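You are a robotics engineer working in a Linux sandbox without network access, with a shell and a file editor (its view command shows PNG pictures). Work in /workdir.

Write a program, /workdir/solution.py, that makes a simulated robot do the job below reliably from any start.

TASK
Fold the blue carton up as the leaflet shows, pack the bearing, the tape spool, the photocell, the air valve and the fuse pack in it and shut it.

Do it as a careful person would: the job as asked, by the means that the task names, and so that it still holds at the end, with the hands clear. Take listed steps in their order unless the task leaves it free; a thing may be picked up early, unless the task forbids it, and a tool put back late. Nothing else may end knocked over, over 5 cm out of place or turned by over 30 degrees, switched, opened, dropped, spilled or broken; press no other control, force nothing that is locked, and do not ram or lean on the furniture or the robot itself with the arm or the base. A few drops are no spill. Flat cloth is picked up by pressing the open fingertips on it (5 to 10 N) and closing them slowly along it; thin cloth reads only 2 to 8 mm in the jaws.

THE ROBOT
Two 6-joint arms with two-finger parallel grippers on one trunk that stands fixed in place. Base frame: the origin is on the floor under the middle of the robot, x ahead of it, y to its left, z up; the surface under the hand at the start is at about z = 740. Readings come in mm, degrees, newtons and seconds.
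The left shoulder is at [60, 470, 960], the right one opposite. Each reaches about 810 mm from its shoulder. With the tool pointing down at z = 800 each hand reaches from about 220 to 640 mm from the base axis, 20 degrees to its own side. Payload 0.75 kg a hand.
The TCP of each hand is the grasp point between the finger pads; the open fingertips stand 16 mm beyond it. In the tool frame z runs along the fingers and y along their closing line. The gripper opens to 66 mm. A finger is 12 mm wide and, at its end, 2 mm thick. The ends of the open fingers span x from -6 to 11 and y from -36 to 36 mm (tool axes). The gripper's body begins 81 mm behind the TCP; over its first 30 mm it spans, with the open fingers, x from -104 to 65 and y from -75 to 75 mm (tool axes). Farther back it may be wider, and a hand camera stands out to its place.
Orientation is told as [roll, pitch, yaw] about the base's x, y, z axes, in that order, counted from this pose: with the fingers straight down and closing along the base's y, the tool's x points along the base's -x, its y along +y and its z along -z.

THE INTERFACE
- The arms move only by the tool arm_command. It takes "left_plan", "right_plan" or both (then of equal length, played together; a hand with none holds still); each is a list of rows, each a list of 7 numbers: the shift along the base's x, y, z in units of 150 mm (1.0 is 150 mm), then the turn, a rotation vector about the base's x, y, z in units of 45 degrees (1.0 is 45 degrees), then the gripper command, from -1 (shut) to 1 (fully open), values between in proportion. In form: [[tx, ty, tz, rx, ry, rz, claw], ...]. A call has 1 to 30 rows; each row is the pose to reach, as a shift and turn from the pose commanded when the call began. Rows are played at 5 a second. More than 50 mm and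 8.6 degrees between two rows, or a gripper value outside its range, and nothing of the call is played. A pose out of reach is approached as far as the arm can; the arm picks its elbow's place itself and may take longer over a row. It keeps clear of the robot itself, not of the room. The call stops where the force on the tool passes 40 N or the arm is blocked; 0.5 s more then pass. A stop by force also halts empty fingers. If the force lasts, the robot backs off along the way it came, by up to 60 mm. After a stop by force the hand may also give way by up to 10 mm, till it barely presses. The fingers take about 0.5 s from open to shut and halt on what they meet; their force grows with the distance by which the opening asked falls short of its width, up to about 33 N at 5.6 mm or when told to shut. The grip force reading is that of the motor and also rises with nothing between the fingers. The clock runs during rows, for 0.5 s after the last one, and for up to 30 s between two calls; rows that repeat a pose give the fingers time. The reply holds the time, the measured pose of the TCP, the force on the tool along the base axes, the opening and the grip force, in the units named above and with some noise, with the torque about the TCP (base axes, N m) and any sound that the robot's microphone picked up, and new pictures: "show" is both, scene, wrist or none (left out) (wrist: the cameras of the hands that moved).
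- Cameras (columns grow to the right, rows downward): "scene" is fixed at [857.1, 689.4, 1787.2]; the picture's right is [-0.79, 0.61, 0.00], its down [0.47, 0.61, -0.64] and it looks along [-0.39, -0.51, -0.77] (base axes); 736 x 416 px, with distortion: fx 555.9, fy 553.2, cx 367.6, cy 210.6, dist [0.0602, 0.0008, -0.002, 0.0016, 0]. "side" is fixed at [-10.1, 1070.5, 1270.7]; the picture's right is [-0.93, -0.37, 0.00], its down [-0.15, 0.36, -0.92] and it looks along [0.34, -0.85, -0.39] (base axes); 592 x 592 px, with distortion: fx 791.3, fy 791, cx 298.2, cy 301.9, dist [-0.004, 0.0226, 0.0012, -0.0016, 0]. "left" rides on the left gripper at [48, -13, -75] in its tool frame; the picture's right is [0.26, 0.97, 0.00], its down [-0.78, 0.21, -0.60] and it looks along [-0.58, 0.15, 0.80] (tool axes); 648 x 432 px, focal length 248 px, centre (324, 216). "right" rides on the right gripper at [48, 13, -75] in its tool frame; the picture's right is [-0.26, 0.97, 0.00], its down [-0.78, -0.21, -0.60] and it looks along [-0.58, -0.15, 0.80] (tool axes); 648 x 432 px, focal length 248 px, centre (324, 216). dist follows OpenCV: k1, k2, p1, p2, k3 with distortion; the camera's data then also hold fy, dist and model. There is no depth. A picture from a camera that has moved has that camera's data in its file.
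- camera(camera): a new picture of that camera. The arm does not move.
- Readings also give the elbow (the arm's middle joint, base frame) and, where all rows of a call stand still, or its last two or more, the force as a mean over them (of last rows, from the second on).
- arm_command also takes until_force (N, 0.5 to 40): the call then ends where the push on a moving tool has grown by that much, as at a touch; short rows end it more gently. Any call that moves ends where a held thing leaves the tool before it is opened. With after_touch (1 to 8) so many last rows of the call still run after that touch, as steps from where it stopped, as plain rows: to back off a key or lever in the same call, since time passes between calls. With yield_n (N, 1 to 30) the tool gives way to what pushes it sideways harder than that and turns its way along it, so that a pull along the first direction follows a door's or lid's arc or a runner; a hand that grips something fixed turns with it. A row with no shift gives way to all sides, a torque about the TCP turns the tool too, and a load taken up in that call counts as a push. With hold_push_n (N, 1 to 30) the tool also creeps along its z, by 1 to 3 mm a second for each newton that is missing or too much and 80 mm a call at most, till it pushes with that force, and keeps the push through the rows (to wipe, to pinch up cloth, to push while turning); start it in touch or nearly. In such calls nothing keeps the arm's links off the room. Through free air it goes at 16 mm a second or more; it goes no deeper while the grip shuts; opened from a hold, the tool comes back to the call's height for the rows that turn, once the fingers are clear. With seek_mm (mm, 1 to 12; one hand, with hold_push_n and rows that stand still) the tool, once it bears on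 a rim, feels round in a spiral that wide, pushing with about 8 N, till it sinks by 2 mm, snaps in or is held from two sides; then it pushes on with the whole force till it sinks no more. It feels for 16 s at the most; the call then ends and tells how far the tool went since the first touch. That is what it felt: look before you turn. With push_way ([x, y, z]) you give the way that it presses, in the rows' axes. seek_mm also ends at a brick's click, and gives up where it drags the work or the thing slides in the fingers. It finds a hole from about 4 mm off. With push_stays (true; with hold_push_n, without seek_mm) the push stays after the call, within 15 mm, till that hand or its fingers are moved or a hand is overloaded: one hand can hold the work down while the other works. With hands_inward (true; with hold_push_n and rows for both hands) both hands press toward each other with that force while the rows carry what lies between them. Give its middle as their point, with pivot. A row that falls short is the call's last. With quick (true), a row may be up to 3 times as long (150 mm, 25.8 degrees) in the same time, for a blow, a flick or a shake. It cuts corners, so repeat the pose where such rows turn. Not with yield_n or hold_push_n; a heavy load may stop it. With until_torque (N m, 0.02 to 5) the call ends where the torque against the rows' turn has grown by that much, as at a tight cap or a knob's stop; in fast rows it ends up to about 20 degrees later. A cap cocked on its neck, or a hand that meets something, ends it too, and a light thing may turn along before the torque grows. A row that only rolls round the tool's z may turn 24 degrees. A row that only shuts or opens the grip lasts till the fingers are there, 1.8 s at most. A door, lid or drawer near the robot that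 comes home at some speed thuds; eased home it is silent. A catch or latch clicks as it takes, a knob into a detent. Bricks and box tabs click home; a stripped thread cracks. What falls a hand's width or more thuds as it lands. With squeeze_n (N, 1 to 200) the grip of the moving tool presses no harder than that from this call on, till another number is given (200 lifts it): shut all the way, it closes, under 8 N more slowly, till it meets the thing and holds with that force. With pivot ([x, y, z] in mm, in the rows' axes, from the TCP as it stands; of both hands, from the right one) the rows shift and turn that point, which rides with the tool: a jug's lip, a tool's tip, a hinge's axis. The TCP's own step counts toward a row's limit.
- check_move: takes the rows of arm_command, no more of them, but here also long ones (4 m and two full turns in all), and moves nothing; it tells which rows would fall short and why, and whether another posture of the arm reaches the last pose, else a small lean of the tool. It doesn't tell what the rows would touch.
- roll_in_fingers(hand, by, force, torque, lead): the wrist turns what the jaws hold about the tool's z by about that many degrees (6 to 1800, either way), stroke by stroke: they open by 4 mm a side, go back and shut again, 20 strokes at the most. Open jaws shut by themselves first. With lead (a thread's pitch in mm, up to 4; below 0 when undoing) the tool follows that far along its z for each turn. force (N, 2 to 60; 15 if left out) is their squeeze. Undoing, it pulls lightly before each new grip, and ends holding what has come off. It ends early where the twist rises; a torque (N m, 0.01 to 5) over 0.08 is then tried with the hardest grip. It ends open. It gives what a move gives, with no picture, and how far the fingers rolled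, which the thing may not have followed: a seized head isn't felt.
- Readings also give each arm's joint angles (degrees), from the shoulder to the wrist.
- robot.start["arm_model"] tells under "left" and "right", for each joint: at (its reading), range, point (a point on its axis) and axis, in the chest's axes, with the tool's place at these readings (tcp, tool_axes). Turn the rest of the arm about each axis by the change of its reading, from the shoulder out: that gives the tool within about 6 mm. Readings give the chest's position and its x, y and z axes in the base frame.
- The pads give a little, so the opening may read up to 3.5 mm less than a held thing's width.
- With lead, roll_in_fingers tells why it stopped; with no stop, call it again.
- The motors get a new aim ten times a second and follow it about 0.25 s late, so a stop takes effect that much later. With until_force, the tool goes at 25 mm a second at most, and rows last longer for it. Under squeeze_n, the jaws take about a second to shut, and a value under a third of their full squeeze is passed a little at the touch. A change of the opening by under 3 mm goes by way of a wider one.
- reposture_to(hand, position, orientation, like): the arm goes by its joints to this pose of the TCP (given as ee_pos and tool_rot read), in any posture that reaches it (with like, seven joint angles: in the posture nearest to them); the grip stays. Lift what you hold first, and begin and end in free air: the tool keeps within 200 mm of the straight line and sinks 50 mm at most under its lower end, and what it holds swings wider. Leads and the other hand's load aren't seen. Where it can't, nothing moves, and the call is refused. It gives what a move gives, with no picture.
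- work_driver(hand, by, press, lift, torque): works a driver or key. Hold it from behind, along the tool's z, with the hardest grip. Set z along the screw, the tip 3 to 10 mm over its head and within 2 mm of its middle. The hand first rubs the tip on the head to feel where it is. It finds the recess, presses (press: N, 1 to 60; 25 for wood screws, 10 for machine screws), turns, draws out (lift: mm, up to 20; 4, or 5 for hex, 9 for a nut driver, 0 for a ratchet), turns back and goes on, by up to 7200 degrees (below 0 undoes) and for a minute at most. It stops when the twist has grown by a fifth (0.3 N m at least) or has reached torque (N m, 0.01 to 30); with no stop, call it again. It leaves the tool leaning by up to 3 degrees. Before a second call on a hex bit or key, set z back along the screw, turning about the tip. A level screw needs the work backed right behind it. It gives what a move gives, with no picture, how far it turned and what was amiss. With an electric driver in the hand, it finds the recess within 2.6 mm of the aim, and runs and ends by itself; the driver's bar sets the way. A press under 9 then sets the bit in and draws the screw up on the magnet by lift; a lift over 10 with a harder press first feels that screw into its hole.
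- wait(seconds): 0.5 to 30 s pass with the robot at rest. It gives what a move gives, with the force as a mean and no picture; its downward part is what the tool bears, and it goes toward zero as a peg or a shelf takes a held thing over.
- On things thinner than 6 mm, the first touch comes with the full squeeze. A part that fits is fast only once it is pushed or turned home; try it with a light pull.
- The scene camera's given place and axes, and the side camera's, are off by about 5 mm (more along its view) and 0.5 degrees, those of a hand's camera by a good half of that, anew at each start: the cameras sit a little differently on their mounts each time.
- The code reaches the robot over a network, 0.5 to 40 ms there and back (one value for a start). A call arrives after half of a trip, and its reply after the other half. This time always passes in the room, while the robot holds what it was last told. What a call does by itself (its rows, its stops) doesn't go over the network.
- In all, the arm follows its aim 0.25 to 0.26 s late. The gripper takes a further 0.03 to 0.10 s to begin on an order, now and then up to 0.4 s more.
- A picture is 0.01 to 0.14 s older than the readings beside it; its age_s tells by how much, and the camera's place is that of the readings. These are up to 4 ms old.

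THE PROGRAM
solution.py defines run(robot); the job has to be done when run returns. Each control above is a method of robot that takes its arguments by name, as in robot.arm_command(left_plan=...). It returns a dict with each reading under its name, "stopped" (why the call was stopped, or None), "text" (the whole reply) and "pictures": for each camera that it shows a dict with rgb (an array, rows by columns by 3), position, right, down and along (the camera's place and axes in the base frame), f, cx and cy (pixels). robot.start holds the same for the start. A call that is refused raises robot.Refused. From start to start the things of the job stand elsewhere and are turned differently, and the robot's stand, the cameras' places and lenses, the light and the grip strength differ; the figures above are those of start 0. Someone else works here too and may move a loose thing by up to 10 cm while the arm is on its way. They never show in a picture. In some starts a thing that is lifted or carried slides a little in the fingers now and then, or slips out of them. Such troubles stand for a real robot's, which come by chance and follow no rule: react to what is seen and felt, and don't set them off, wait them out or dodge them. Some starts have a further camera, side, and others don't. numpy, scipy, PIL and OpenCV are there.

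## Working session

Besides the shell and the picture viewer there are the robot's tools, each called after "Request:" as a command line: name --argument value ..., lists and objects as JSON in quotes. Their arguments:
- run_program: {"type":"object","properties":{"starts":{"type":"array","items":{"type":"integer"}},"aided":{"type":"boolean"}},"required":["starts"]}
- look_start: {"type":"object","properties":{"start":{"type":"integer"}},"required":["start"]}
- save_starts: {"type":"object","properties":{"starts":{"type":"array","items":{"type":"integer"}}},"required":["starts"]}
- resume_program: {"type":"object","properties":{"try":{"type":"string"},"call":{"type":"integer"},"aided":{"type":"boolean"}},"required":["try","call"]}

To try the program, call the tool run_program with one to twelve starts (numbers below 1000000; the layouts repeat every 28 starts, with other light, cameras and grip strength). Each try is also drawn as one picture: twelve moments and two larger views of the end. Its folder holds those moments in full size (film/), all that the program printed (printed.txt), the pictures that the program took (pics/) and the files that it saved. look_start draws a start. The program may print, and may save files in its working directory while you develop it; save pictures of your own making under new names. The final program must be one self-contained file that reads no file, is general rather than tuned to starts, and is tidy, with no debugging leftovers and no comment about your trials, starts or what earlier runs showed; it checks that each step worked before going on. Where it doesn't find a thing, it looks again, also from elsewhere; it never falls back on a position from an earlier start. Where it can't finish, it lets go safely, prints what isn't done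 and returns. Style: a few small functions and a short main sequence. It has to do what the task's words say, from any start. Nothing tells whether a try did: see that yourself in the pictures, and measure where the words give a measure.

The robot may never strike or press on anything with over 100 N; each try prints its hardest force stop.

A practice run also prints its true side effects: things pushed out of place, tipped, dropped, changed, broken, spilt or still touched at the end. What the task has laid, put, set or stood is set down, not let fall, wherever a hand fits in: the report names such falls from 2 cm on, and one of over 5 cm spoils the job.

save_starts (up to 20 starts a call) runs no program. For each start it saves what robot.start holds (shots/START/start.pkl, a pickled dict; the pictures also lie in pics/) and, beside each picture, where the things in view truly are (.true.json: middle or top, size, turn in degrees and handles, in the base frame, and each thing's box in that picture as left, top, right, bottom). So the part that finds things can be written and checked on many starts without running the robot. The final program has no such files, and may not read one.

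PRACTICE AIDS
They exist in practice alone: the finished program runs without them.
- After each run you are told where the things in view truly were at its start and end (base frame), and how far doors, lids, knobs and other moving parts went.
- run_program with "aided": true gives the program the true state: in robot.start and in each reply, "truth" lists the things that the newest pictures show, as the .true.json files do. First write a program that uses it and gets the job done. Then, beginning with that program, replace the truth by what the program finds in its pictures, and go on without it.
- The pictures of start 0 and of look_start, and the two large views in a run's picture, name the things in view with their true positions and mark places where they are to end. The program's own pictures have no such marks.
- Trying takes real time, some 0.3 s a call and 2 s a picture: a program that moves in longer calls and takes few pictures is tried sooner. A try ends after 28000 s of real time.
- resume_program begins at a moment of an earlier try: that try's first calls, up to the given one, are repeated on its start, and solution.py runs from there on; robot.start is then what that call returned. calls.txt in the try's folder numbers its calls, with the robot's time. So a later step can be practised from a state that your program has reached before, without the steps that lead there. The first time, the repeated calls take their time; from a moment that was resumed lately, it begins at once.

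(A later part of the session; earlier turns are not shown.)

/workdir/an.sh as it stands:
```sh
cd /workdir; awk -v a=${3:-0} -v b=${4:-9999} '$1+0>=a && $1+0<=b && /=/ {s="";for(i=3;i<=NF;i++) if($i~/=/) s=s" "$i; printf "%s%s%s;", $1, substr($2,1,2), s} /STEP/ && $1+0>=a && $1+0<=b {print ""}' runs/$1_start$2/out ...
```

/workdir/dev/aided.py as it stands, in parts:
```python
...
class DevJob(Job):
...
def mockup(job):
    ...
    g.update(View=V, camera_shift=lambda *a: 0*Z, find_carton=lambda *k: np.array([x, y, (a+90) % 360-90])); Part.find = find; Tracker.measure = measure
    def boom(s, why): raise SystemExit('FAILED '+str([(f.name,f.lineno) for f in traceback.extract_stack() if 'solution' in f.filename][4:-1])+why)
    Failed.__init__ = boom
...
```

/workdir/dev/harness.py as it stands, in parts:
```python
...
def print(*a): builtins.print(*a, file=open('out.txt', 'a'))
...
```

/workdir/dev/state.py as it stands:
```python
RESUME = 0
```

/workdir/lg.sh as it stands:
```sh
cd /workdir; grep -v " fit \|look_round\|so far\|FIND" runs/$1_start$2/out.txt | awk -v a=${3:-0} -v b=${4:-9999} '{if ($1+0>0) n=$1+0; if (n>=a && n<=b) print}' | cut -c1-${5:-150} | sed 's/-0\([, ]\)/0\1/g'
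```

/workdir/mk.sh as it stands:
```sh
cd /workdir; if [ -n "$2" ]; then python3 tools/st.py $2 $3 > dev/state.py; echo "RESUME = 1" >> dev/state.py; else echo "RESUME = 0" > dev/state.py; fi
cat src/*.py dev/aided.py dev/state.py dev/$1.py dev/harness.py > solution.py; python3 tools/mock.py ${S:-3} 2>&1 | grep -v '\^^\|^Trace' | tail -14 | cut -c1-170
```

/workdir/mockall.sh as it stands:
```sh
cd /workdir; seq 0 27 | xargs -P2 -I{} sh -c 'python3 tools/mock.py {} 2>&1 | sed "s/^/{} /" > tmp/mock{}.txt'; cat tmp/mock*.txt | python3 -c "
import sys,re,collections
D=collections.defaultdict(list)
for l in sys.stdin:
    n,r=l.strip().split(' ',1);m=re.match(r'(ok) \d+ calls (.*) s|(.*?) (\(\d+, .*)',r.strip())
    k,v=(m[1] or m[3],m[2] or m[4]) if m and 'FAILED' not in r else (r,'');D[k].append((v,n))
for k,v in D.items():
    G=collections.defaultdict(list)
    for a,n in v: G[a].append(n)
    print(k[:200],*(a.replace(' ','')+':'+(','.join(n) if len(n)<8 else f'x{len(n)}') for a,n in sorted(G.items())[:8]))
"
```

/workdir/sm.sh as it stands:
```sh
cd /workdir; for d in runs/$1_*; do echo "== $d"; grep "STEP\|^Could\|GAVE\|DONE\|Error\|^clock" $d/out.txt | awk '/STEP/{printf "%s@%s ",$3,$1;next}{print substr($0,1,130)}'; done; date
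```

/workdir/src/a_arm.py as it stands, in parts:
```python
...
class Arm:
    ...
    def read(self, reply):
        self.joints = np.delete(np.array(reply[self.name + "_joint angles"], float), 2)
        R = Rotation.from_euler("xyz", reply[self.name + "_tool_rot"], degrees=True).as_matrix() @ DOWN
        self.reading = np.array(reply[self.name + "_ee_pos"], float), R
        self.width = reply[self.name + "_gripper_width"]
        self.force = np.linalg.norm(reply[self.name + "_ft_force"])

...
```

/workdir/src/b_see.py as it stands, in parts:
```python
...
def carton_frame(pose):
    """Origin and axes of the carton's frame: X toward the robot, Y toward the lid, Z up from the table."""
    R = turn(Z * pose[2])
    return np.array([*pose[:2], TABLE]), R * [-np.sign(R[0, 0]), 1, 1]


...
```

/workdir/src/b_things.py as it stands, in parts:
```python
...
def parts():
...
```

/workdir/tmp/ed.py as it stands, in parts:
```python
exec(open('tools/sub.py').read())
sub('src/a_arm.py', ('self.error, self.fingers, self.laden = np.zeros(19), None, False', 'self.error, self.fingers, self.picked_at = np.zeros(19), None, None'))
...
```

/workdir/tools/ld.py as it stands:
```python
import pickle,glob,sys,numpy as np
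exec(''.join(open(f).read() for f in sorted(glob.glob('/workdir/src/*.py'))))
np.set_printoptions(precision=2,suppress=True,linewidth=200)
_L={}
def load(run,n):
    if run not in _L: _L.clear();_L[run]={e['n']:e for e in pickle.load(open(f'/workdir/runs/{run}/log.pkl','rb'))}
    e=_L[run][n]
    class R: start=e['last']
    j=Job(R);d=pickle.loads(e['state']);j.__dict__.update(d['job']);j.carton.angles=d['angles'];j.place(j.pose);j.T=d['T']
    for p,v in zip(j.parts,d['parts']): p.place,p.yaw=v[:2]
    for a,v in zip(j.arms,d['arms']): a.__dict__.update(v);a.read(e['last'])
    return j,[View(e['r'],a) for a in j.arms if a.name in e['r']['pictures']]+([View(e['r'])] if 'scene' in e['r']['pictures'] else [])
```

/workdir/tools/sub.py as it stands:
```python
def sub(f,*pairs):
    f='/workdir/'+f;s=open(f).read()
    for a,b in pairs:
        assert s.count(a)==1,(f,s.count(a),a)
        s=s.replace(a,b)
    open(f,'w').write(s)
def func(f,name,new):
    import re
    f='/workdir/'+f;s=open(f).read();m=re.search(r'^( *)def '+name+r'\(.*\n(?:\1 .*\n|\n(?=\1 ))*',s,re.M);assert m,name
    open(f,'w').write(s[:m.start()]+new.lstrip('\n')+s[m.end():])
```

```bash
cd /workdir && python3 - <<'EOF'
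exec(open('tools/sub.py').read())
sub('dev/aided.py', ("    def boom(s, why)", "    import itertools; cnt = itertools.count(0, 1000); g['sample'] = lambda *a: np.array(next(cnt))\n    def boom(s, why)"))
EOF
sh mk.sh all | tail -1 && sh mockall.sh | grep -v "fold_[sw]\|carry_in.put" | cut -c1-260
```

```text
  pack.carry_in right limit (16, [59, 64, 42, -23, 62, -111])
ok 519:25 522:17 532:12 533:6 535:10 536:2,3 540:15,18 541:22
pack.carry_in right limit (14,[59,65,40,-22,63,67]):16,23,25 (16,[59,64,42,-23,62,-111]):x23
clear_room.set_aside.pick.lower left limit (14,[23,65,43,-2,35,1]):23 (15,[36,65,41,0,47,0]):26 (16,[16,64,42,0,44,0]):4 (16,[33,64,41,0,51,0]):1 (19,[25,63,42,0,51,30]):13
clear_room.set_aside.pick left limit (11,[23,66,43,-2,35,1]):23 (12,[36,65,40,0,46,0]):26 (14,[16,65,42,0,43,0]):4 (14,[33,65,40,0,50,0]):1 (17,[25,64,42,0,50,30]):13 (20,[16,63,43,0,58,0]):7
pack.carry_in.pick left limit (15,[21,64,39,0,75,45]):25 (19,[25,63,41,0,74,0]):12
pack.carry_in left limit (20,[59,63,46,-26,51,-121]):20,26
centre.slide.touch right limit (19,[26,63,43,0,58,0]):23 (19,[46,63,43,0,58,0]):9
clear_room.set_aside.pick right limit (20,[22,63,42,0,56,-50]):24
pack.carry_in.pick.lower left limit (17,[21,64,39,0,76,45]):25
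centre.slide.touch left limit (14,[66,65,40,0,55,0]):26
centre.slide left limit (14,[65,65,41,0,52,0]):26
```

Request:
run_program --starts '[138,140,143,144,146,153]' --aided true

```text
start 138: the program ran to its end; ended at 190 s after 57 calls; force stops 3, the hardest at 40 N; side effects: none; picture: runs/095_start138/film.png
truly, at the start (base frame, mm): blue carton middle [495.0, -214.0, 741.0], turned 22.0 degrees; bearing middle [328.0, 162.0, 749.0], turned -136.0 degrees; blue carton inside top [494.0, -212.0, 743.0], turned 22.0 degrees; tape spool middle [601.0, 71.0, 749.0], turned -102.0 degrees; photocell middle [551.0, 229.0, 749.0], turned 78.0 degrees; air valve middle [312.0, -373.0, 750.0], turned 26.0 degrees; fuse pack middle [380.0, -460.0, 749.0], turned 135.0 degrees; blue carton left front ear middle [422.0, -358.0, 741.0], turned to -0.0 degrees (shut 90.0, open 0.0); blue carton wall top middle [544.0, -338.0, 741.0], turned to -0.0 degrees (shut 90.0, open 0.0); blue carton front wall middle [534.0, -312.0, 741.0], turned to -0.0 degrees (shut 90.0, open 0.0); blue carton inner wall middle [554.0, -363.0, 741.0], turned to 0.0 degrees (shut 90.0, open 0.0); blue carton left side middle [382.0, -258.0, 741.0], turned to 0.0 degrees (shut 90.0, open 0.0); blue carton lid flap middle [383.0, 67.0, 741.0], turned to 0.0 degrees (shut 90.0, open 0.0); blue carton lid middle [419.0, -22.0, 741.0], turned to 0.0 degrees (shut 90.0, open 0.0); blue carton left lid wing middle [315.0, -60.0, 741.0], turned to 0.0 degrees (shut 90.0, open 0.0); blue carton right front ear middle [646.0, -270.0, 741.0], turned to -0.0 degrees (shut 90.0, open 0.0)
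truly, at the end (base frame, mm): blue carton middle [489.0, -210.0, 742.0], turned 21.0 degrees; bearing middle [481.0, 477.0, 749.0], turned -136.0 degrees; blue carton inside top [489.0, -209.0, 743.0], turned 21.0 degrees; tape spool middle [493.0, 386.0, 749.0], turned -145.0 degrees; photocell middle [392.0, 422.0, 749.0], turned 79.0 degrees; air valve middle [312.0, -373.0, 750.0], turned 26.0 degrees; fuse pack middle [380.0, -460.0, 749.0], turned 135.0 degrees; blue carton right front ear middle [641.0, -267.0, 742.0], turned to 0.0 degrees (shut 90.0, open 0.0); blue carton left lid wing middle [310.0, -56.0, 741.0], turned to 0.0 degrees (shut 90.0, open 0.0); blue carton left back ear middle [339.0, -156.0, 742.0], turned to 0.0 degrees (shut 90.0, open 0.0); blue carton inner wall middle [548.0, -360.0, 742.0], turned to -0.0 degrees (shut 90.0, open 0.0); blue carton wall top middle [538.0, -334.0, 742.0], turned to -0.0 degrees (shut 90.0, open 0.0); blue carton front wall middle [528.0, -309.0, 742.0], turned to 0.0 degrees (shut 90.0, open 0.0); blue carton lid middle [414.0, -18.0, 741.0], turned to 0.0 degrees (shut 90.0, open 0.0); blue carton back wall middle [451.0, -112.0, 742.0], turned to -0.0 degrees (shut 90.0, open 0.0); blue carton right side middle [602.0, -166.0, 742.0], turned to 0.0 degrees (shut 90.0, open 0.0)
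truly, parts that move: blue carton left front ear turns from 90 (shut) to 0 (open) degrees: -0 at the start, -0 to -0 on the way, 0 at the end; blue carton wall top turns from 90 (shut) to 0 (open) degrees: -0 at the start, -0 to -0 on the way, -0 at the end; blue carton front wall turns from 90 (shut) to 0 (open) degrees: -0 at the start, -0 to -0 on the way, 0 at the end; blue carton inner wall turns from 90 (shut) to 0 (open) degrees: 0 at the start, 0 to 0 on the way, -0 at the end; blue carton left side turns from 90 (shut) to 0 (open) degrees: 0 at the start, 0 to 0 on the way, -0 at the end; blue carton lid flap turns from 90 (shut) to 0 (open) degrees: 0 at the start, 0 to 0 on the way, -0 at the end; blue carton lid turns from 90 (shut) to 0 (open) degrees: 0 at the start, 0 to 0 on the way, 0 at the end; blue carton left lid wing turns from 90 (shut) to 0 (open) degrees: 0 at the start, 0 to 0 on the way, 0 at the end

start 140: the program ran to its end; ended at 674 s after 225 calls; force stops 0; side effects: none; picture: runs/095_start140/film.png
truly, at the start (base frame, mm): blue carton middle [452.0, 34.0, 741.0], turned 154.0 degrees; bearing middle [345.0, 330.0, 749.0], turned 102.0 degrees; blue carton inside top [451.0, 32.0, 743.0], turned 154.0 degrees; tape spool middle [496.0, 270.0, 749.0], turned -50.0 degrees; photocell middle [323.0, 240.0, 749.0], turned 54.0 degrees; air valve middle [385.0, -416.0, 750.0], turned -106.0 degrees; fuse pack middle [590.0, -228.0, 749.0], turned 32.0 degrees; blue carton right lid wing middle [260.0, -105.0, 741.0], turned to 0.0 degrees (shut 90.0, open 0.0); blue carton right back ear middle [297.0, -7.0, 741.0], turned to 0.0 degrees (shut 90.0, open 0.0); blue carton lid middle [360.0, -151.0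, 741.0], turned to 0.0 degrees (shut 90.0, open 0.0); blue carton back wall middle [405.0, -61.0, 741.0], turned to -0.0 degrees (shut 90.0, open 0.0); blue carton right side middle [344.0, 87.0, 741.0], turned to 0.0 degrees (shut 90.0, open 0.0); blue carton lid flap middle [317.0, -237.0, 741.0], turned to 0.0 degrees (shut 90.0, open 0.0); blue carton left lid wing middle [457.0, -203.0, 741.0], turned to 0.0 degrees (shut 90.0, open 0.0); blue carton left back ear middle [513.0, -114.0, 741.0], turned to 0.0 degrees (shut 90.0, open 0.0); blue carton right front ear middle [392.0, 183.0, 741.0], turned to -0.0 degrees (shut 90.0, open 0.0)
truly, at the end (base frame, mm): blue carton middle [414.0, 74.0, 741.0], turned 178.0 degrees; bearing middle [412.0, 99.0, 752.0], turned -54.0 degrees; blue carton inside top [414.0, 72.0, 743.0], turned 178.0 degrees; tape spool middle [469.0, 88.0, 752.0], turned -41.0 degrees; photocell middle [365.0, 114.0, 752.0], turned 88.0 degrees; air valve middle [449.0, 35.0, 753.0], turned -1.0 degrees; fuse pack middle [364.0, 44.0, 752.0], turned 177.0 degrees; blue carton wall top middle [416.0, 153.0, 789.0], turned to 93.7 degrees (shut 90.0, open 0.0); blue carton front wall middle [416.0, 156.0, 766.0], turned to 89.4 degrees (shut 90.0, open 0.0); blue carton inner wall middle [416.0, 149.0, 765.0], turned to 85.5 degrees (shut 90.0, open 0.0); blue carton lid flap middle [416.0, 144.0, 763.0], turned to 84.7 degrees (shut 90.0, open 0.0); blue carton right front ear middle [349.0, 155.0, 765.0], turned to 89.6 degrees (shut 90.0, open 0.0); blue carton left front ear middle [484.0, 150.0, 766.0], turned to 89.6 degrees (shut 90.0, open 0.0); blue carton lid middle [413.0, 67.0, 786.0], turned to 94.9 degrees (shut 90.0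, open 0.0); blue carton right side middle [317.0, 77.0, 766.0], turned to 90.6 degrees (shut 90.0, open 0.0); blue carton right lid wing middle [321.0, 72.0, 768.0], turned to 88.9 degrees (shut 90.0, open 0.0)
truly, parts that move: blue carton right lid wing turns from 90 (shut) to 0 (open) degrees: 0 at the start, 0 to 172 on the way, 88.9 at the end; blue carton right back ear turns from 90 (shut) to 0 (open) degrees: 0 at the start, -78.9 to 172 on the way, 89.5 at the end; blue carton lid turns from 90 (shut) to 0 (open) degrees: 0 at the start, -0.2 to 95 on the way, 94.9 at the end; blue carton back wall turns from 90 (shut) to 0 (open) degrees: -0 at the start, -2.2 to 90.5 on the way, 87.5 at the end; blue carton right side turns from 90 (shut) to 0 (open) degrees: 0 at the start, 0 to 161.5 on the way, 90.6 at the end; blue carton lid flap turns from 90 (shut) to 0 (open) degrees: 0 at the start, -0.2 to 117.4 on the way, 84.7 at the end; blue carton left lid wing turns from 90 (shut) to 0 (open) degrees: 0 at the start, 0 to 172 on the way, 89.4 at the end; blue carton left back ear turns from 90 (shut) to 0 (open) degrees: 0 at the start, -70.7 to 168.9 on the way, 90 at the end

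start 143: the program ran to its end; ended at 815 s after 267 calls; force stops 1, the hardest at 40 N; side effects: none; picture: runs/095_start143/film.png
truly, at the start (base frame, mm): blue carton middle [396.0, 20.0, 741.0], turned 173.0 degrees; bearing middle [374.0, 360.0, 749.0], turned -137.0 degrees; blue carton inside top [396.0, 19.0, 743.0], turned 173.0 degrees; tape spool middle [529.0, 282.0, 749.0], turned 66.0 degrees; photocell middle [266.0, 235.0, 749.0], turned -103.0 degrees; air valve middle [468.0, -368.0, 750.0], turned -5.0 degrees; fuse pack middle [299.0, -407.0, 749.0], turned -82.0 degrees; blue carton back wall middle [383.0, -85.0, 741.0], turned to -0.0 degrees (shut 90.0, open 0.0); blue carton lid middle [370.0, -184.0, 741.0], turned to 0.0 degrees (shut 90.0, open 0.0); blue carton right lid wing middle [260.0, -173.0, 741.0], turned to 0.0 degrees (shut 90.0, open 0.0); blue carton right back ear middle [263.0, -68.0, 741.0], turned to 0.0 degrees (shut 90.0, open 0.0); blue carton lid flap middle [357.0, -279.0, 741.0], turned to 0.0 degrees (shut 90.0, open 0.0); blue carton right side middle [277.0, 36.0, 741.0], turned to 0.0 degrees (shut 90.0, open 0.0); blue carton right front ear middle [291.0, 142.0, 741.0], turned to -0.0 degrees (shut 90.0, open 0.0); blue carton left lid wing middle [479.0, -202.0, 741.0], turned to 0.0 degrees (shut 90.0, open 0.0); blue carton left back ear middle [502.0, -100.0, 741.0], turned to 0.0 degrees (shut 90.0, open 0.0)
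truly, at the end (base frame, mm): blue carton middle [416.0, 84.0, 741.0], turned 177.0 degrees; bearing middle [418.0, 106.0, 752.0], turned 60.0 degrees; blue carton inside top [416.0, 82.0, 743.0], turned 177.0 degrees; tape spool middle [480.0, 102.0, 752.0], turned 70.0 degrees; photocell middle [374.0, 124.0, 752.0], turned 86.0 degrees; air valve middle [451.0, 39.0, 753.0], turned 178.0 degrees; fuse pack middle [372.0, 53.0, 752.0], turned -6.0 degrees; blue carton wall top middle [421.0, 162.0, 789.0], turned to 94.3 degrees (shut 90.0, open 0.0); blue carton front wall middle [421.0, 166.0, 766.0], turned to 89.4 degrees (shut 90.0, open 0.0); blue carton inner wall middle [420.0, 159.0, 765.0], turned to 84.8 degrees (shut 90.0, open 0.0); blue carton lid flap middle [420.0, 154.0, 763.0], turned to 84.7 degrees (shut 90.0, open 0.0); blue carton right front ear middle [354.0, 166.0, 765.0], turned to 89.6 degrees (shut 90.0, open 0.0); blue carton left front ear middle [488.0, 158.0, 766.0], turned to 89.6 degrees (shut 90.0, open 0.0); blue carton lid middle [416.0, 77.0, 786.0], turned to 94.9 degrees (shut 90.0, open 0.0); blue carton right side middle [320.0, 90.0, 766.0], turned to 90.8 degrees (shut 90.0, open 0.0); blue carton right lid wing middle [324.0, 85.0, 768.0], turned to 89.3 degrees (shut 90.0, open 0.0)
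truly, parts that move: blue carton back wall turns from 90 (shut) to 0 (open) degrees: -0 at the start, -2.3 to 90.5 on the way, 88.1 at the end; blue carton lid turns from 90 (shut) to 0 (open) degrees: 0 at the start, -0.2 to 94.9 on the way, 94.9 at the end; blue carton right lid wing turns from 90 (shut) to 0 (open) degrees: 0 at the start, 0 to 172 on the way, 89.3 at the end; blue carton right back ear turns from 90 (shut) to 0 (open) degrees: 0 at the start, -78.8 to 172 on the way, 90 at the end; blue carton lid flap turns from 90 (shut) to 0 (open) degrees: 0 at the start, -0.2 to 133.9 on the way, 84.7 at the end; blue carton right side turns from 90 (shut) to 0 (open) degrees: 0 at the start, 0 to 161.2 on the way, 90.8 at the end; blue carton right front ear turns from 90 (shut) to 0 (open) degrees: -0 at the start, -78.9 to 169.6 on the way, 89.6 at the end; blue carton left lid wing turns from 90 (shut) to 0 (open) degrees: 0 at the start, 0 to 172 on the way, 89.2 at the end

start 144: the program ran to its end; ended at 775 s after 258 calls; force stops 0; side effects: none; picture: runs/095_start144/film.png
truly, at the start (base frame, mm): blue carton middle [401.0, 98.0, 741.0], turned 163.0 degrees; bearing middle [708.0, 277.0, 749.0], turned -125.0 degrees; blue carton inside top [400.0, 96.0, 743.0], turned 163.0 degrees; tape spool middle [293.0, 454.0, 749.0], turned -105.0 degrees; photocell middle [347.0, 334.0, 749.0], turned -14.0 degrees; air valve middle [329.0, -356.0, 750.0], turned -23.0 degrees; fuse pack middle [429.0, -330.0, 749.0], turned 23.0 degrees; blue carton back wall middle [369.0, -3.0, 741.0], turned to -0.0 degrees (shut 90.0, open 0.0); blue carton lid middle [339.0, -99.0, 741.0], turned to 0.0 degrees (shut 90.0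, open 0.0); blue carton right back ear middle [254.0, 33.0, 741.0], turned to 0.0 degrees (shut 90.0, open 0.0); blue carton right lid wing middle [233.0, -70.0, 741.0], turned to 0.0 degrees (shut 90.0, open 0.0); blue carton left back ear middle [484.0, -39.0, 741.0], turned to 0.0 degrees (shut 90.0, open 0.0); blue carton left lid wing middle [444.0, -135.0, 741.0], turned to 0.0 degrees (shut 90.0, open 0.0); blue carton inner wall middle [448.0, 250.0, 741.0], turned to 0.0 degrees (shut 90.0, open 0.0); blue carton lid flap middle [311.0, -191.0, 741.0], turned to 0.0 degrees (shut 90.0, open 0.0); blue carton wall top middle [440.0, 225.0, 741.0], turned to -0.0 degrees (shut 90.0, open 0.0)
truly, at the end (base frame, mm): blue carton middle [383.0, 73.0, 741.0], turned -171.0 degrees; blue carton inside top [384.0, 72.0, 743.0], turned -171.0 degrees; tape spool middle [437.0, 100.0, 752.0], turned 72.0 degrees; photocell middle [328.0, 97.0, 752.0], turned 98.0 degrees; air valve middle [428.0, 43.0, 753.0], turned -172.0 degrees; fuse pack middle [342.0, 32.0, 752.0], turned -172.0 degrees; blue carton wall top middle [372.0, 151.0, 789.0], turned to 94.1 degrees (shut 90.0, open 0.0); blue carton front wall middle [371.0, 154.0, 766.0], turned to 89.4 degrees (shut 90.0, open 0.0); blue carton inner wall middle [372.0, 147.0, 765.0], turned to 85.0 degrees (shut 90.0, open 0.0); blue carton lid flap middle [373.0, 143.0, 767.0], turned to 86.0 degrees (shut 90.0, open 0.0); blue carton right front ear middle [306.0, 141.0, 765.0], turned to 89.6 degrees (shut 90.0, open 0.0); blue carton left front ear middle [438.0, 161.0, 766.0], turned to 89.6 degrees (shut 90.0, open 0.0); blue carton lid middle [384.0, 66.0, 788.0], turned to 93.7 degrees (shut 90.0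, open 0.0); blue carton right side middle [288.0, 59.0, 766.0], turned to 91.0 degrees (shut 90.0, open 0.0); blue carton right lid wing middle [293.0, 55.0, 769.0], turned to 89.4 degrees (shut 90.0, open 0.0); blue carton left lid wing middle [472.0, 82.0, 770.0], turned to 99.5 degrees (shut 90.0, open 0.0)
truly, parts that move: blue carton back wall turns from 90 (shut) to 0 (open) degrees: -0 at the start, -2.4 to 90.5 on the way, 89.6 at the end; blue carton lid turns from 90 (shut) to 0 (open) degrees: 0 at the start, -0.1 to 93.7 on the way, 93.7 at the end; blue carton right back ear turns from 90 (shut) to 0 (open) degrees: 0 at the start, -78.8 to 172 on the way, 90.3 at the end; blue carton right lid wing turns from 90 (shut) to 0 (open) degrees: 0 at the start, 0 to 172 on the way, 89.4 at the end; blue carton left back ear turns from 90 (shut) to 0 (open) degrees: 0 at the start, -67.1 to 168.9 on the way, 90 at the end; blue carton left lid wing turns from 90 (shut) to 0 (open) degrees: 0 at the start, 0 to 172 on the way, 99.5 at the end; blue carton inner wall turns from 90 (shut) to 0 (open) degrees: 0 at the start, 0 to 110 on the way, 85 at the end; blue carton lid flap turns from 90 (shut) to 0 (open) degrees: 0 at the start, -0.2 to 121.5 on the way, 86 at the end

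start 146: the program ran to its end; ended at 606 s after 176 calls; force stops 1, the hardest at 40 N; side effects: none; picture: runs/095_start146/film.png
truly, at the start (base frame, mm): blue carton middle [440.0, 74.0, 741.0], turned -177.0 degrees; bearing middle [445.0, 426.0, 749.0], turned -77.0 degrees; blue carton inside top [440.0, 73.0, 743.0], turned -177.0 degrees; tape spool middle [325.0, 308.0, 749.0], turned -141.0 degrees; photocell middle [311.0, 440.0, 749.0], turned -172.0 degrees; air valve middle [408.0, -499.0, 750.0], turned -57.0 degrees; fuse pack middle [464.0, -383.0, 749.0], turned -149.0 degrees; blue carton right back ear middle [324.0, -36.0, 741.0], turned to 0.0 degrees (shut 90.0, open 0.0); blue carton right lid wing middle [339.0, -140.0, 741.0], turned to 0.0 degrees (shut 90.0, open 0.0); blue carton back wall middle [444.0, -31.0, 741.0], turned to -0.0 degrees (shut 90.0, open 0.0); blue carton lid middle [449.0, -132.0, 741.0], turned to 0.0 degrees (shut 90.0, open 0.0); blue carton right side middle [319.0, 69.0, 741.0], turned to 0.0 degrees (shut 90.0, open 0.0); blue carton right front ear middle [314.0, 176.0, 741.0], turned to -0.0 degrees (shut 90.0, open 0.0); blue carton inner wall middle [432.0, 234.0, 741.0], turned to 0.0 degrees (shut 90.0, open 0.0); blue carton wall top middle [434.0, 207.0, 741.0], turned to -0.0 degrees (shut 90.0, open 0.0); blue carton front wall middle [435.0, 180.0, 741.0], turned to -0.0 degrees (shut 90.0, open 0.0)
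truly, at the end (base frame, mm): blue carton middle [408.0, 12.0, 742.0], turned -178.0 degrees; bearing middle [445.0, 426.0, 749.0], turned -77.0 degrees; blue carton inside top [408.0, 10.0, 743.0], turned -178.0 degrees; tape spool middle [325.0, 308.0, 749.0], turned -141.0 degrees; photocell middle [311.0, 440.0, 749.0], turned -172.0 degrees; air valve middle [408.0, -499.0, 750.0], turned -57.0 degrees; fuse pack middle [464.0, -383.0, 749.0], turned -149.0 degrees; blue carton right back ear middle [342.0, -69.0, 765.0], turned to 90.0 degrees (shut 90.0, open 0.0); blue carton left back ear middle [482.0, -64.0, 768.0], turned to 88.7 degrees (shut 90.0, open 0.0); blue carton back wall middle [412.0, -94.0, 742.0], turned to -0.0 degrees (shut 90.0, open 0.0); blue carton inner wall middle [402.0, 169.0, 760.0], turned to 3.8 degrees (shut 90.0, open 0.0); blue carton right side middle [312.0, 8.0, 766.0], turned to 91.9 degrees (shut 90.0, open 0.0); blue carton left front ear middle [474.0, 95.0, 768.0], turned to 84.8 degrees (shut 90.0, open 0.0); blue carton wall top middle [403.0, 144.0, 749.0], turned to 13.5 degrees (shut 90.0, open 0.0); blue carton left side middle [506.0, 16.0, 766.0], turned to 84.8 degrees (shut 90.0, open 0.0); blue carton front wall middle [404.0, 118.0, 744.0], turned to 7.0 degrees (shut 90.0, open 0.0)
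truly, parts that move: blue carton right back ear turns from 90 (shut) to 0 (open) degrees: 0 at the start, -78.9 to 172 on the way, 90 at the end; blue carton right lid wing turns from 90 (shut) to 0 (open) degrees: 0 at the start, 0 to 0.1 on the way, 0.1 at the end; blue carton back wall turns from 90 (shut) to 0 (open) degrees: -0 at the start, -0.2 to 0.5 on the way, -0 at the end; blue carton lid turns from 90 (shut) to 0 (open) degrees: 0 at the start, -0.1 to 0.2 on the way, 0.2 at the end; blue carton right side turns from 90 (shut) to 0 (open) degrees: 0 at the start, 0 to 161.2 on the way, 91.9 at the end; blue carton right front ear turns from 90 (shut) to 0 (open) degrees: -0 at the start, -78.8 to 169.9 on the way, 90.2 at the end; blue carton inner wall turns from 90 (shut) to 0 (open) degrees: 0 at the start, 0 to 17.2 on the way, 3.8 at the end; blue carton wall top turns from 90 (shut) to 0 (open) degrees: -0 at the start, -0 to 31 on the way, 13.5 at the end

start 153: the program ran to its end; ended at 676 s after 226 calls; force stops 0; side effects: none; picture: runs/095_start153/film.png
truly, at the start (base frame, mm): blue carton middle [410.0, 84.0, 741.0], turned -165.0 degrees; bearing middle [324.0, 394.0, 749.0], turned 119.0 degrees; blue carton inside top [411.0, 82.0, 743.0], turned -165.0 degrees; tape spool middle [503.0, 351.0, 749.0], turned -20.0 degrees; photocell middle [654.0, 186.0, 749.0], turned 3.0 degrees; air valve middle [378.0, -344.0, 750.0], turned 74.0 degrees; fuse pack middle [476.0, -331.0, 749.0], turned -36.0 degrees; blue carton inner wall middle [368.0, 238.0, 741.0], turned to 0.0 degrees (shut 90.0, open 0.0); blue carton wall top middle [375.0, 212.0, 741.0], turned to -0.0 degrees (shut 90.0, open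 0.0); blue carton front wall middle [382.0, 186.0, 741.0], turned to -0.0 degrees (shut 90.0, open 0.0); blue carton right front ear middle [265.0, 155.0, 741.0], turned to -0.0 degrees (shut 90.0, open 0.0); blue carton right back ear middle [322.0, -50.0, 741.0], turned to 0.0 degrees (shut 90.0, open 0.0); blue carton left front ear middle [498.0, 220.0, 741.0], turned to -0.0 degrees (shut 90.0, open 0.0); blue carton right lid wing middle [360.0, -147.0, 741.0], turned to 0.0 degrees (shut 90.0, open 0.0); blue carton back wall middle [438.0, -18.0, 741.0], turned to -0.0 degrees (shut 90.0, open 0.0); blue carton right side middle [294.0, 52.0, 741.0], turned to 0.0 degrees (shut 90.0, open 0.0)
truly, at the end (base frame, mm): blue carton middle [401.0, 71.0, 741.0], turned -177.0 degrees; bearing middle [394.0, 91.0, 752.0], turned -42.0 degrees; blue carton inside top [401.0, 69.0, 743.0], turned -177.0 degrees; tape spool middle [457.0, 90.0, 752.0], turned -15.0 degrees; photocell middle [349.0, 104.0, 752.0], turned 93.0 degrees; air valve middle [442.0, 31.0, 753.0], turned -177.0 degrees; fuse pack middle [357.0, 34.0, 752.0], turned -177.0 degrees; blue carton wall top middle [397.0, 150.0, 789.0], turned to 94.4 degrees (shut 90.0, open 0.0); blue carton front wall middle [396.0, 153.0, 766.0], turned to 89.4 degrees (shut 90.0, open 0.0); blue carton inner wall middle [397.0, 146.0, 765.0], turned to 84.8 degrees (shut 90.0, open 0.0); blue carton lid flap middle [397.0, 141.0, 770.0], turned to 87.0 degrees (shut 90.0, open 0.0); blue carton left front ear middle [464.0, 153.0, 766.0], turned to 89.6 degrees (shut 90.0, open 0.0); blue carton lid middle [402.0, 64.0, 790.0], turned to 92.5 degrees (shut 90.0, open 0.0); blue carton right lid wing middle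 [309.0, 62.0, 771.0], turned to 89.7 degrees (shut 90.0, open 0.0); blue carton right side middle [305.0, 66.0, 766.0], turned to 90.9 degrees (shut 90.0, open 0.0); blue carton left lid wing middle [493.0, 73.0, 771.0], turned to 89.8 degrees (shut 90.0, open 0.0)
truly, parts that move: blue carton inner wall turns from 90 (shut) to 0 (open) degrees: 0 at the start, 0 to 103.1 on the way, 84.8 at the end; blue carton wall top turns from 90 (shut) to 0 (open) degrees: -0 at the start, -0 to 94.9 on the way, 94.4 at the end; blue carton front wall turns from 90 (shut) to 0 (open) degrees: -0 at the start, -0.1 to 90.5 on the way, 89.4 at the end; blue carton right front ear turns from 90 (shut) to 0 (open) degrees: -0 at the start, -78.9 to 169.6 on the way, 89.6 at the end; blue carton right back ear turns from 90 (shut) to 0 (open) degrees: 0 at the start, -78.9 to 172 on the way, 89.5 at the end; blue carton left front ear turns from 90 (shut) to 0 (open) degrees: -0 at the start, -74.5 to 165.8 on the way, 89.6 at the end; blue carton right lid wing turns from 90 (shut) to 0 (open) degrees: 0 at the start, 0 to 172 on the way, 89.7 at the end; blue carton back wall turns from 90 (shut) to 0 (open) degrees: -0 at the start, -2.4 to 90.5 on the way, 87.5 at the end
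```

```bash
cd /workdir && sh sm.sh 095
```

```text
== runs/095_start138
0@0 1@26 Could not bring the blank within reach: stopped in row 3 (left hand): the force on the tool passed its limit at 40 N (the readings
Could not bring the blank within reach: stopped in row 3 (left hand): the force on the tool passed its limit at 40 N (the readings
Could not bring the blank within reach: stopped in row 3 (left hand): the force on the tool passed its limit at 40 N (the readings
GAVE UP
clock 189.9
== runs/095_start140
0@0 1@20 2@24 3@58 4@65 5@75 6@92 7@95 8@119 9@144 10@149 11@161 12@173 13@186 14@198 15@211 DONE
clock 673.7
== runs/095_start143
0@0 1@14 2@18 3@51 4@59 5@69 6@94 7@97 8@121 Could not fold the lid's flap: stopped in row 5 (right hand): the force on the tool passed its limit at 40 N (the readings are fro
9@187 10@192 11@204 12@216 13@228 14@240 15@253 DONE
clock 815.2
== runs/095_start144
0@0 1@28 2@32 3@75 4@83 5@93 6@114 7@117 8@156 9@177 10@182 11@194 12@206 13@219 14@231 15@244 DONE
clock 775.3
== runs/095_start146
0@0 1@8 2@12 Could not fold the sides up: stopped in row 10 (right hand): the force on the tool passed its limit at 40 N (the readings are from
Could not fold the sides up: the carton is not as it was expected
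3@89 4@95 5@105 Could not fold the front wall over them: the sides do not stay upright
Could not fold the front wall over them: the sides do not stay upright
Could not fold the front wall over them: the sides do not stay upright
GAVE UP
clock 606.4
== runs/095_start153
0@0 1@26 2@30 3@64 4@70 5@80 6@97 7@100 8@120 9@145 10@150 11@162 12@174 13@187 14@199 15@212 DONE
clock 675.7
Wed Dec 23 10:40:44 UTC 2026
```

```bash
cd /workdir && sh lg.sh 095 138 27 29 150; sh an.sh 095 140 119 143; sh an.sh 095 143 121 186; sh an.sh 095 153 120 144; sh an.sh 095 144 117 176;  sh an.sh 095 146 12 125; cat > tools/slots.py <<'EOF'
exec(open('/workdir/tools/ld.py').read())
for d in sorted(sum([glob.glob(f'/workdir/runs/{r}_*/log.pkl') for r in sys.argv[1:]],[])):
    run=d.split('/')[-2]; load(run,1); N=[n for n,e in _L[run].items() if e['tag']=='look_from_front']
    if not N: continue
    j,_=load(run,N[-1])
    if j.step<15: continue
    t=j.T['blue carton']; o,A=carton_frame(np.r_[t['centre'][:2],t['yaw']])
    print(run, 'pose err',(j.pose[:2]-t['centre'][:2]).round(), *[(((j.T[p.name]['centre']-o)@A)[:2]-[p.slot[0],4+p.slot[1]*j.front.side]).round().astype(int) for p in j.parts], [round(j.T[f'blue carton {s} lid wing']['now']) for s in ('right','left')])
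EOF
python3 tools/slots.py 092 093 095
```

```text
27 slide r -100,-143,80 e 0,1,0 F 11,1,1 w66/0 l 117,144,80 e 1,1,0 F 1,14,1 w66/0
27 FIT l ok (239, 231) pose 497,-215,22 err 2,-1,0 wob 0,0,-0
28 touch r -116,-150,2 e -1,2,1 F 5,2,12 w9/0 l 134,153,1 e 0,2,0 F 1,12,16 w11/0
29 slide r -255,-301,7 e  F 13,-3,2 w9/0 l 85,-113,2 e  F 2,4,1 w11/0
29    !! stopped in row 3 (left hand): the force on the tool passed its limit at 40 N (the readings are from after the stop); the commanded pose is no
Could not bring the blank within reach: stopped in row 3 (left hand): the force on the tool passed its limit at 40 N (the readings are from after the 
119fo llw=90;
134sw lf=8;135fo lf=1;140sw l=8 lf=117 bw=-2;
121fo llw=89;
136sw lf=8;137fo lf=1;142sw l=7 lf=14 bw=-2;149sw lf=17;150fo lf=15;153sw lf=17;154fo lf=15;157sw lf=17;158fo lf=15;161sw lf=17;162fo lf=15;169lo l=13;183sw l=7 lf=125;
120fo llw=90;
135sw lf=9;136fo lf=1;141sw l=8 lf=125 bw=-2;
127sw rlw=35;128fo rlw=12;131sw rlw=172;132fo rlw=90;136sw llw=41;137fo llw=15;140sw llw=172;141fo llw=90;143sw llw=172;144fo llw=95;146sw llw=172;147fo llw=98;149sw llw=172;150fo llw=100;153fo llw=80;155sw llw=172;156fo llw=101;
167sw lf=6;168fo lf=1;173sw l=8 lf=122 bw=-2;
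23sw rs=29;24fo rs=9;27sw rs=145 rbe=-21 rfe=-21;28sw rs=152 rbe=-45 rfe=-45;29sw rs=158 rbe=-70 rfe=-70;30sw rs=160 rbe=-74 rfe=-74;31sw rbe=-77 rfe=-77;32sw rs=161 rbe=-79 rfe=-79;34fo rs=93 rbe=-42 rfe=-42;37pu rs=90;44sw ls=2;61sw ls=68;62fo ls=36;65sw ls=126;66sw ls=136 lbe=-2 lfe=-2;67sw ls=139 lbe=-8 lfe=-8;68sw ls=142 lbe=-16 lfe=-16;69sw ls=144 lbe=-21 lfe=-21;70sw ls=147 lbe=-29 lfe=-29;71sw ls=150 lbe=-40 lfe=-40;72fo ls=84 lbe=-21 lfe=-21;
92fo ls=77 lbe=89;95fo rbe=90 rs=83;
101fo lfe=85 ls=68;105fo rfe=90 rs=75;
109sw iw=17 wt=31;110fo iw=2 wt=12;111ri ls=92;112ri rs=92 ls=85;114ri ls=92;115ri ls=85;117ri ls=92;118ri ls=85;
092_start113 pose err [-1. -0.] [-4  2] [ -2 -10] [-2 -6] [ 1 -1] [ 0 -1] [91, 90]
092_start114 pose err [-0. -0.] [0 2] [ -1 -11] [-5 -7] [-2 -2] [ 0 -3] [90, 90]
092_start117 pose err [ 2. -3.] [-3  1] [ -4 -11] [-3 -7] [ 1 -1] [-3  0] [90, 89]
092_start124 pose err [ 7. -4.] [-2  1] [-2 -9] [  5 -10] [-1  0] [ 4 -1] [90, 100]
092_start137 pose err [ 1. -3.] [-1 -1] [ -3 -18] [ 0 -9] [ 0 -1] [-2 -3] [90, 100]
093_start139 pose err [ 4. -2.] [-2  0] [-3 -9] [-1 -7] [ 0 -1] [ 0 -3] [91, 91]
093_start150 pose err [-2. -0.] [2 0] [ -3 -11] [ 2 -8] [ 1 -1] [-1  0] [91, 92]
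093_start153 pose err [6. 0.] [-1  2] [-1 -7] [ 3 -5] [0 4] [ 4 47] [91, 92]
093_start163 pose err [ 0. -3.] [-2  1] [ -4 -11] [ 2 -8] [-2 -1] [-1  1] [93, 91]
095_start140 pose err [4. 0.] [-1  3] [ -5 -16] [  5 -11] [-2 -2] [ 2 -4] [90, 89]
095_start143 pose err [5. 3.] [-8 -3] [-10 -16] [ -2 -10] [-5  0] [0 0] [90, 89]
095_start144 pose err [1. 3.] [-3  1] [-2 -9] [ 3 -7] [-5  0] [-2 -4] [90, 101]
095_start153 pose err [6. 1.] [-2  3] [ -4 -13] [ 1 -8] [1 3] [-1  0] [90, 90]
```

```bash
cd /workdir && cat > tmp/t.py <<'EOF'
exec(open('/workdir/tools/ld.py').read())
run='095_start140'; load(run,1); last=None
for n,e in _L[run].items():
    if n>165 and e['r']['pictures']:
        j,_=load(run,n); t=j.T['blue carton']; o,A=carton_frame(np.r_[t['centre'][:2],t['yaw']])
        s=str([((j.T[p.name]['centre']-o)@A)[:2].round().astype(int).tolist() for p in j.parts[:4]])
        if s!=last: print(n,e['tag'],s)
        last=s
EOF
python3 tmp/t.py; grep "FIT.* fw [0-9]*/" runs/095_start144/out.txt | tail -7 | cut -c1-100; sh lg.sh 095 143 163 167 170;  sh lg.sh 095 146 34 60 150 | grep -v let_go
```

```text
168 carry_in [[-54, -18], [56, -34], [-110, 451], [90, -249]]
173 look_from_front [[-54, -17], [53, -30], [-112, 452], [88, -248]]
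181 carry_in [[-54, -17], [53, -30], [49, 43], [88, -248]]
186 look_from_front [[-56, -17], [50, -38], [48, 31], [70, -260]]
193 carry_in [[-56, -17], [50, -38], [48, 31], [4, -25]]
198 look_from_front [[-56, -16], [49, -39], [49, 31], [2, -25]]
217 shut_lid [[-56, -16], [50, -37], [48, 32], [2, -25]]
218 shut_lid [[-55, -16], [49, -38], [49, 32], [3, -25]]
220 shut_lid [[-55, -17], [49, -38], [49, 31], [3, -26]]
225 shut_lid [[-54, -16], [50, -38], [49, 32], [3, -25]]
137 FIT r ok (144, 137) pose 381,73,188 err 0,4,1 wob 0,-0,-0 fw 12/15
141 FIT r ok (136, 136) pose 380,74,187 err -4,5,1 wob 0,-0,0 fw 82/90
144 FIT r ok (149, 143) pose 380,74,186 err -4,5,0 wob 0,-0,1 fw 83/95
147 FIT r ok (145, 133) pose 380,75,186 err -4,6,-0 wob -0,-0,1 fw 83/98
150 FIT r ok (158, 142) pose 381,74,185 err -3,5,-1 wob -0,0,1 fw 83/100
153 FIT r ok (176, 171) pose 385,73,187 err 1,4,1 wob -0,0,-1 fw 78/80
156 FIT r ok (127, 113) pose 383,73,186 err -1,4,0 wob 0,-0,-0 fw 94/101
163 touch r -2,329,1 e -2,1,0 F 3,0,7 w18/0 l -5,-8,4 e -2,3,0 F 3,0,20 w0/26
164 sweep r 7,315,2 e 7,-8,0 F 3,-1,2 w18/0 l -5,-8,4 e -2,3,0 F 3,-3,3 w0/26
164    !! stopped in row 5 (right hand): the force on the tool passed its limit at 40 N (the readings are from after the stop); the commanded pose is now the measured one
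Could not fold the lid's flap: stopped in row 5 (right hand): the force on the tool passed its limit at 40 N (the readings are from after the stop); the commanded pose is
165 let_go l -12,-45,117 e -1,-3,-3 F 0,0,-4 w9/0
166 let_go r 3,363,118 e -3,6,-2 F 0,1,-6 w28/0
34 fold r 149,39,73 e -2,-1,1 F 1,2,2 w66/0 l -5,9,4 e -2,2,0 F -2,1,19 w0/21 rs=93 rbe=-42 rfe=-42
34 FIT r ok (164, 162) pose 408,5,184 err -6,2,0 wob 0,0,0 ns 93/93 nfe -41/-42 nbe -42/-42
35 pull r 2,331,130 e 2,1,0 F 5,1,-1 w66/0
36 pull l 99,-18,26 e 2,2,1 F 1,-1,6 w2/26
37 pull l 95,-21,110 e -2,-1,0 F -1,2,-4 w66/0 [409, 11, 742, -180, 0] rs=90
37 FIT l ok (253, 252) pose 401,13,180 err -8,2,0 wob 0,0,0 ns 91/90 nfe -42/-42 nbe -40/-42
38 hold_base r -1,327,133 e -1,-3,3 F -2,0,0 w66/0
39 hold l -8,9,42 e 2,-1,-3 F 6,-5,4 w0/20
40 hold l -11,9,3 e -1,-1,-1 F 6,-6,22 w0/20
41 fold r -151,40,72 e 0,0,0 F -2,-1,2 w66/0 [409, 10, 741, -180, 0]
41 FIT r ok (119, 117) pose 402,17,180 err -7,7,0 wob 0,0,0 fs 7/0 ffe -3/0 fbe -0/0
42 touch r -150,40,1 e 1,0,0 F 7,6,12 w65/0 l -10,13,4 e -1,-1,-1 F 5,-5,20 w0/20
43 sweep r -144,39,1 e 0,-1,0 F -26,-5,-3 w66/0 l -11,13,4 e -2,-1,0 F 12,-3,20 w0/20
44 sweep r -94,15,11 e 37,-24,-24 F 0,1,0 w66/0 l -13,13,5 e -4,-1,0 F 1,-2,3 w0/20 [409, 10, 741, 179, 0] ls=2
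44    !! stopped in row 10 (right hand): the force on the tool passed its limit at 40 N (the readings are from after the stop) (hand on the other arm)
Could not fold the sides up: stopped in row 10 (right hand): the force on the tool passed its limit at 40 N (the readings are from after the stop) (ha
54 hold_base r -1,329,130 e -1,-1,0 F -1,-1,4 w66/0
55 hold l -8,10,45 e 2,0,0 F 5,-4,4 w0/20
56 hold l -10,12,3 e 0,2,-1 F -1,-2,19 w0/20
57 fold r 150,39,71 e 0,-1,-1 F 2,5,2 w66/0 [409, 8, 741, 179, 0]
57 FIT r ok (159, 155) pose 403,11,179 err -6,3,0 wob 0,0,0 ns 90/90 nfe -41/-41 nbe -32/-42
58 fold r -151,40,71 e 0,0,-1 F 11,7,2 w66/0
58 FIT r ok (128, 127) pose 403,11,179 err -6,3,0 wob 0,0,0 fs 2/2 ffe 1/0 fbe -0/0
59 touch r -151,41,1 e 0,1,0 F 13,10,13 w65/0 l -10,12,3 e 0,2,-1 F 0,0,18 w0/20
60 sweep r -143,39,1 e 2,-1,0 F -26,-6,-4 w66/0 l -10,11,3 e 0,1,-1 F 10,-2,19 w0/20
```

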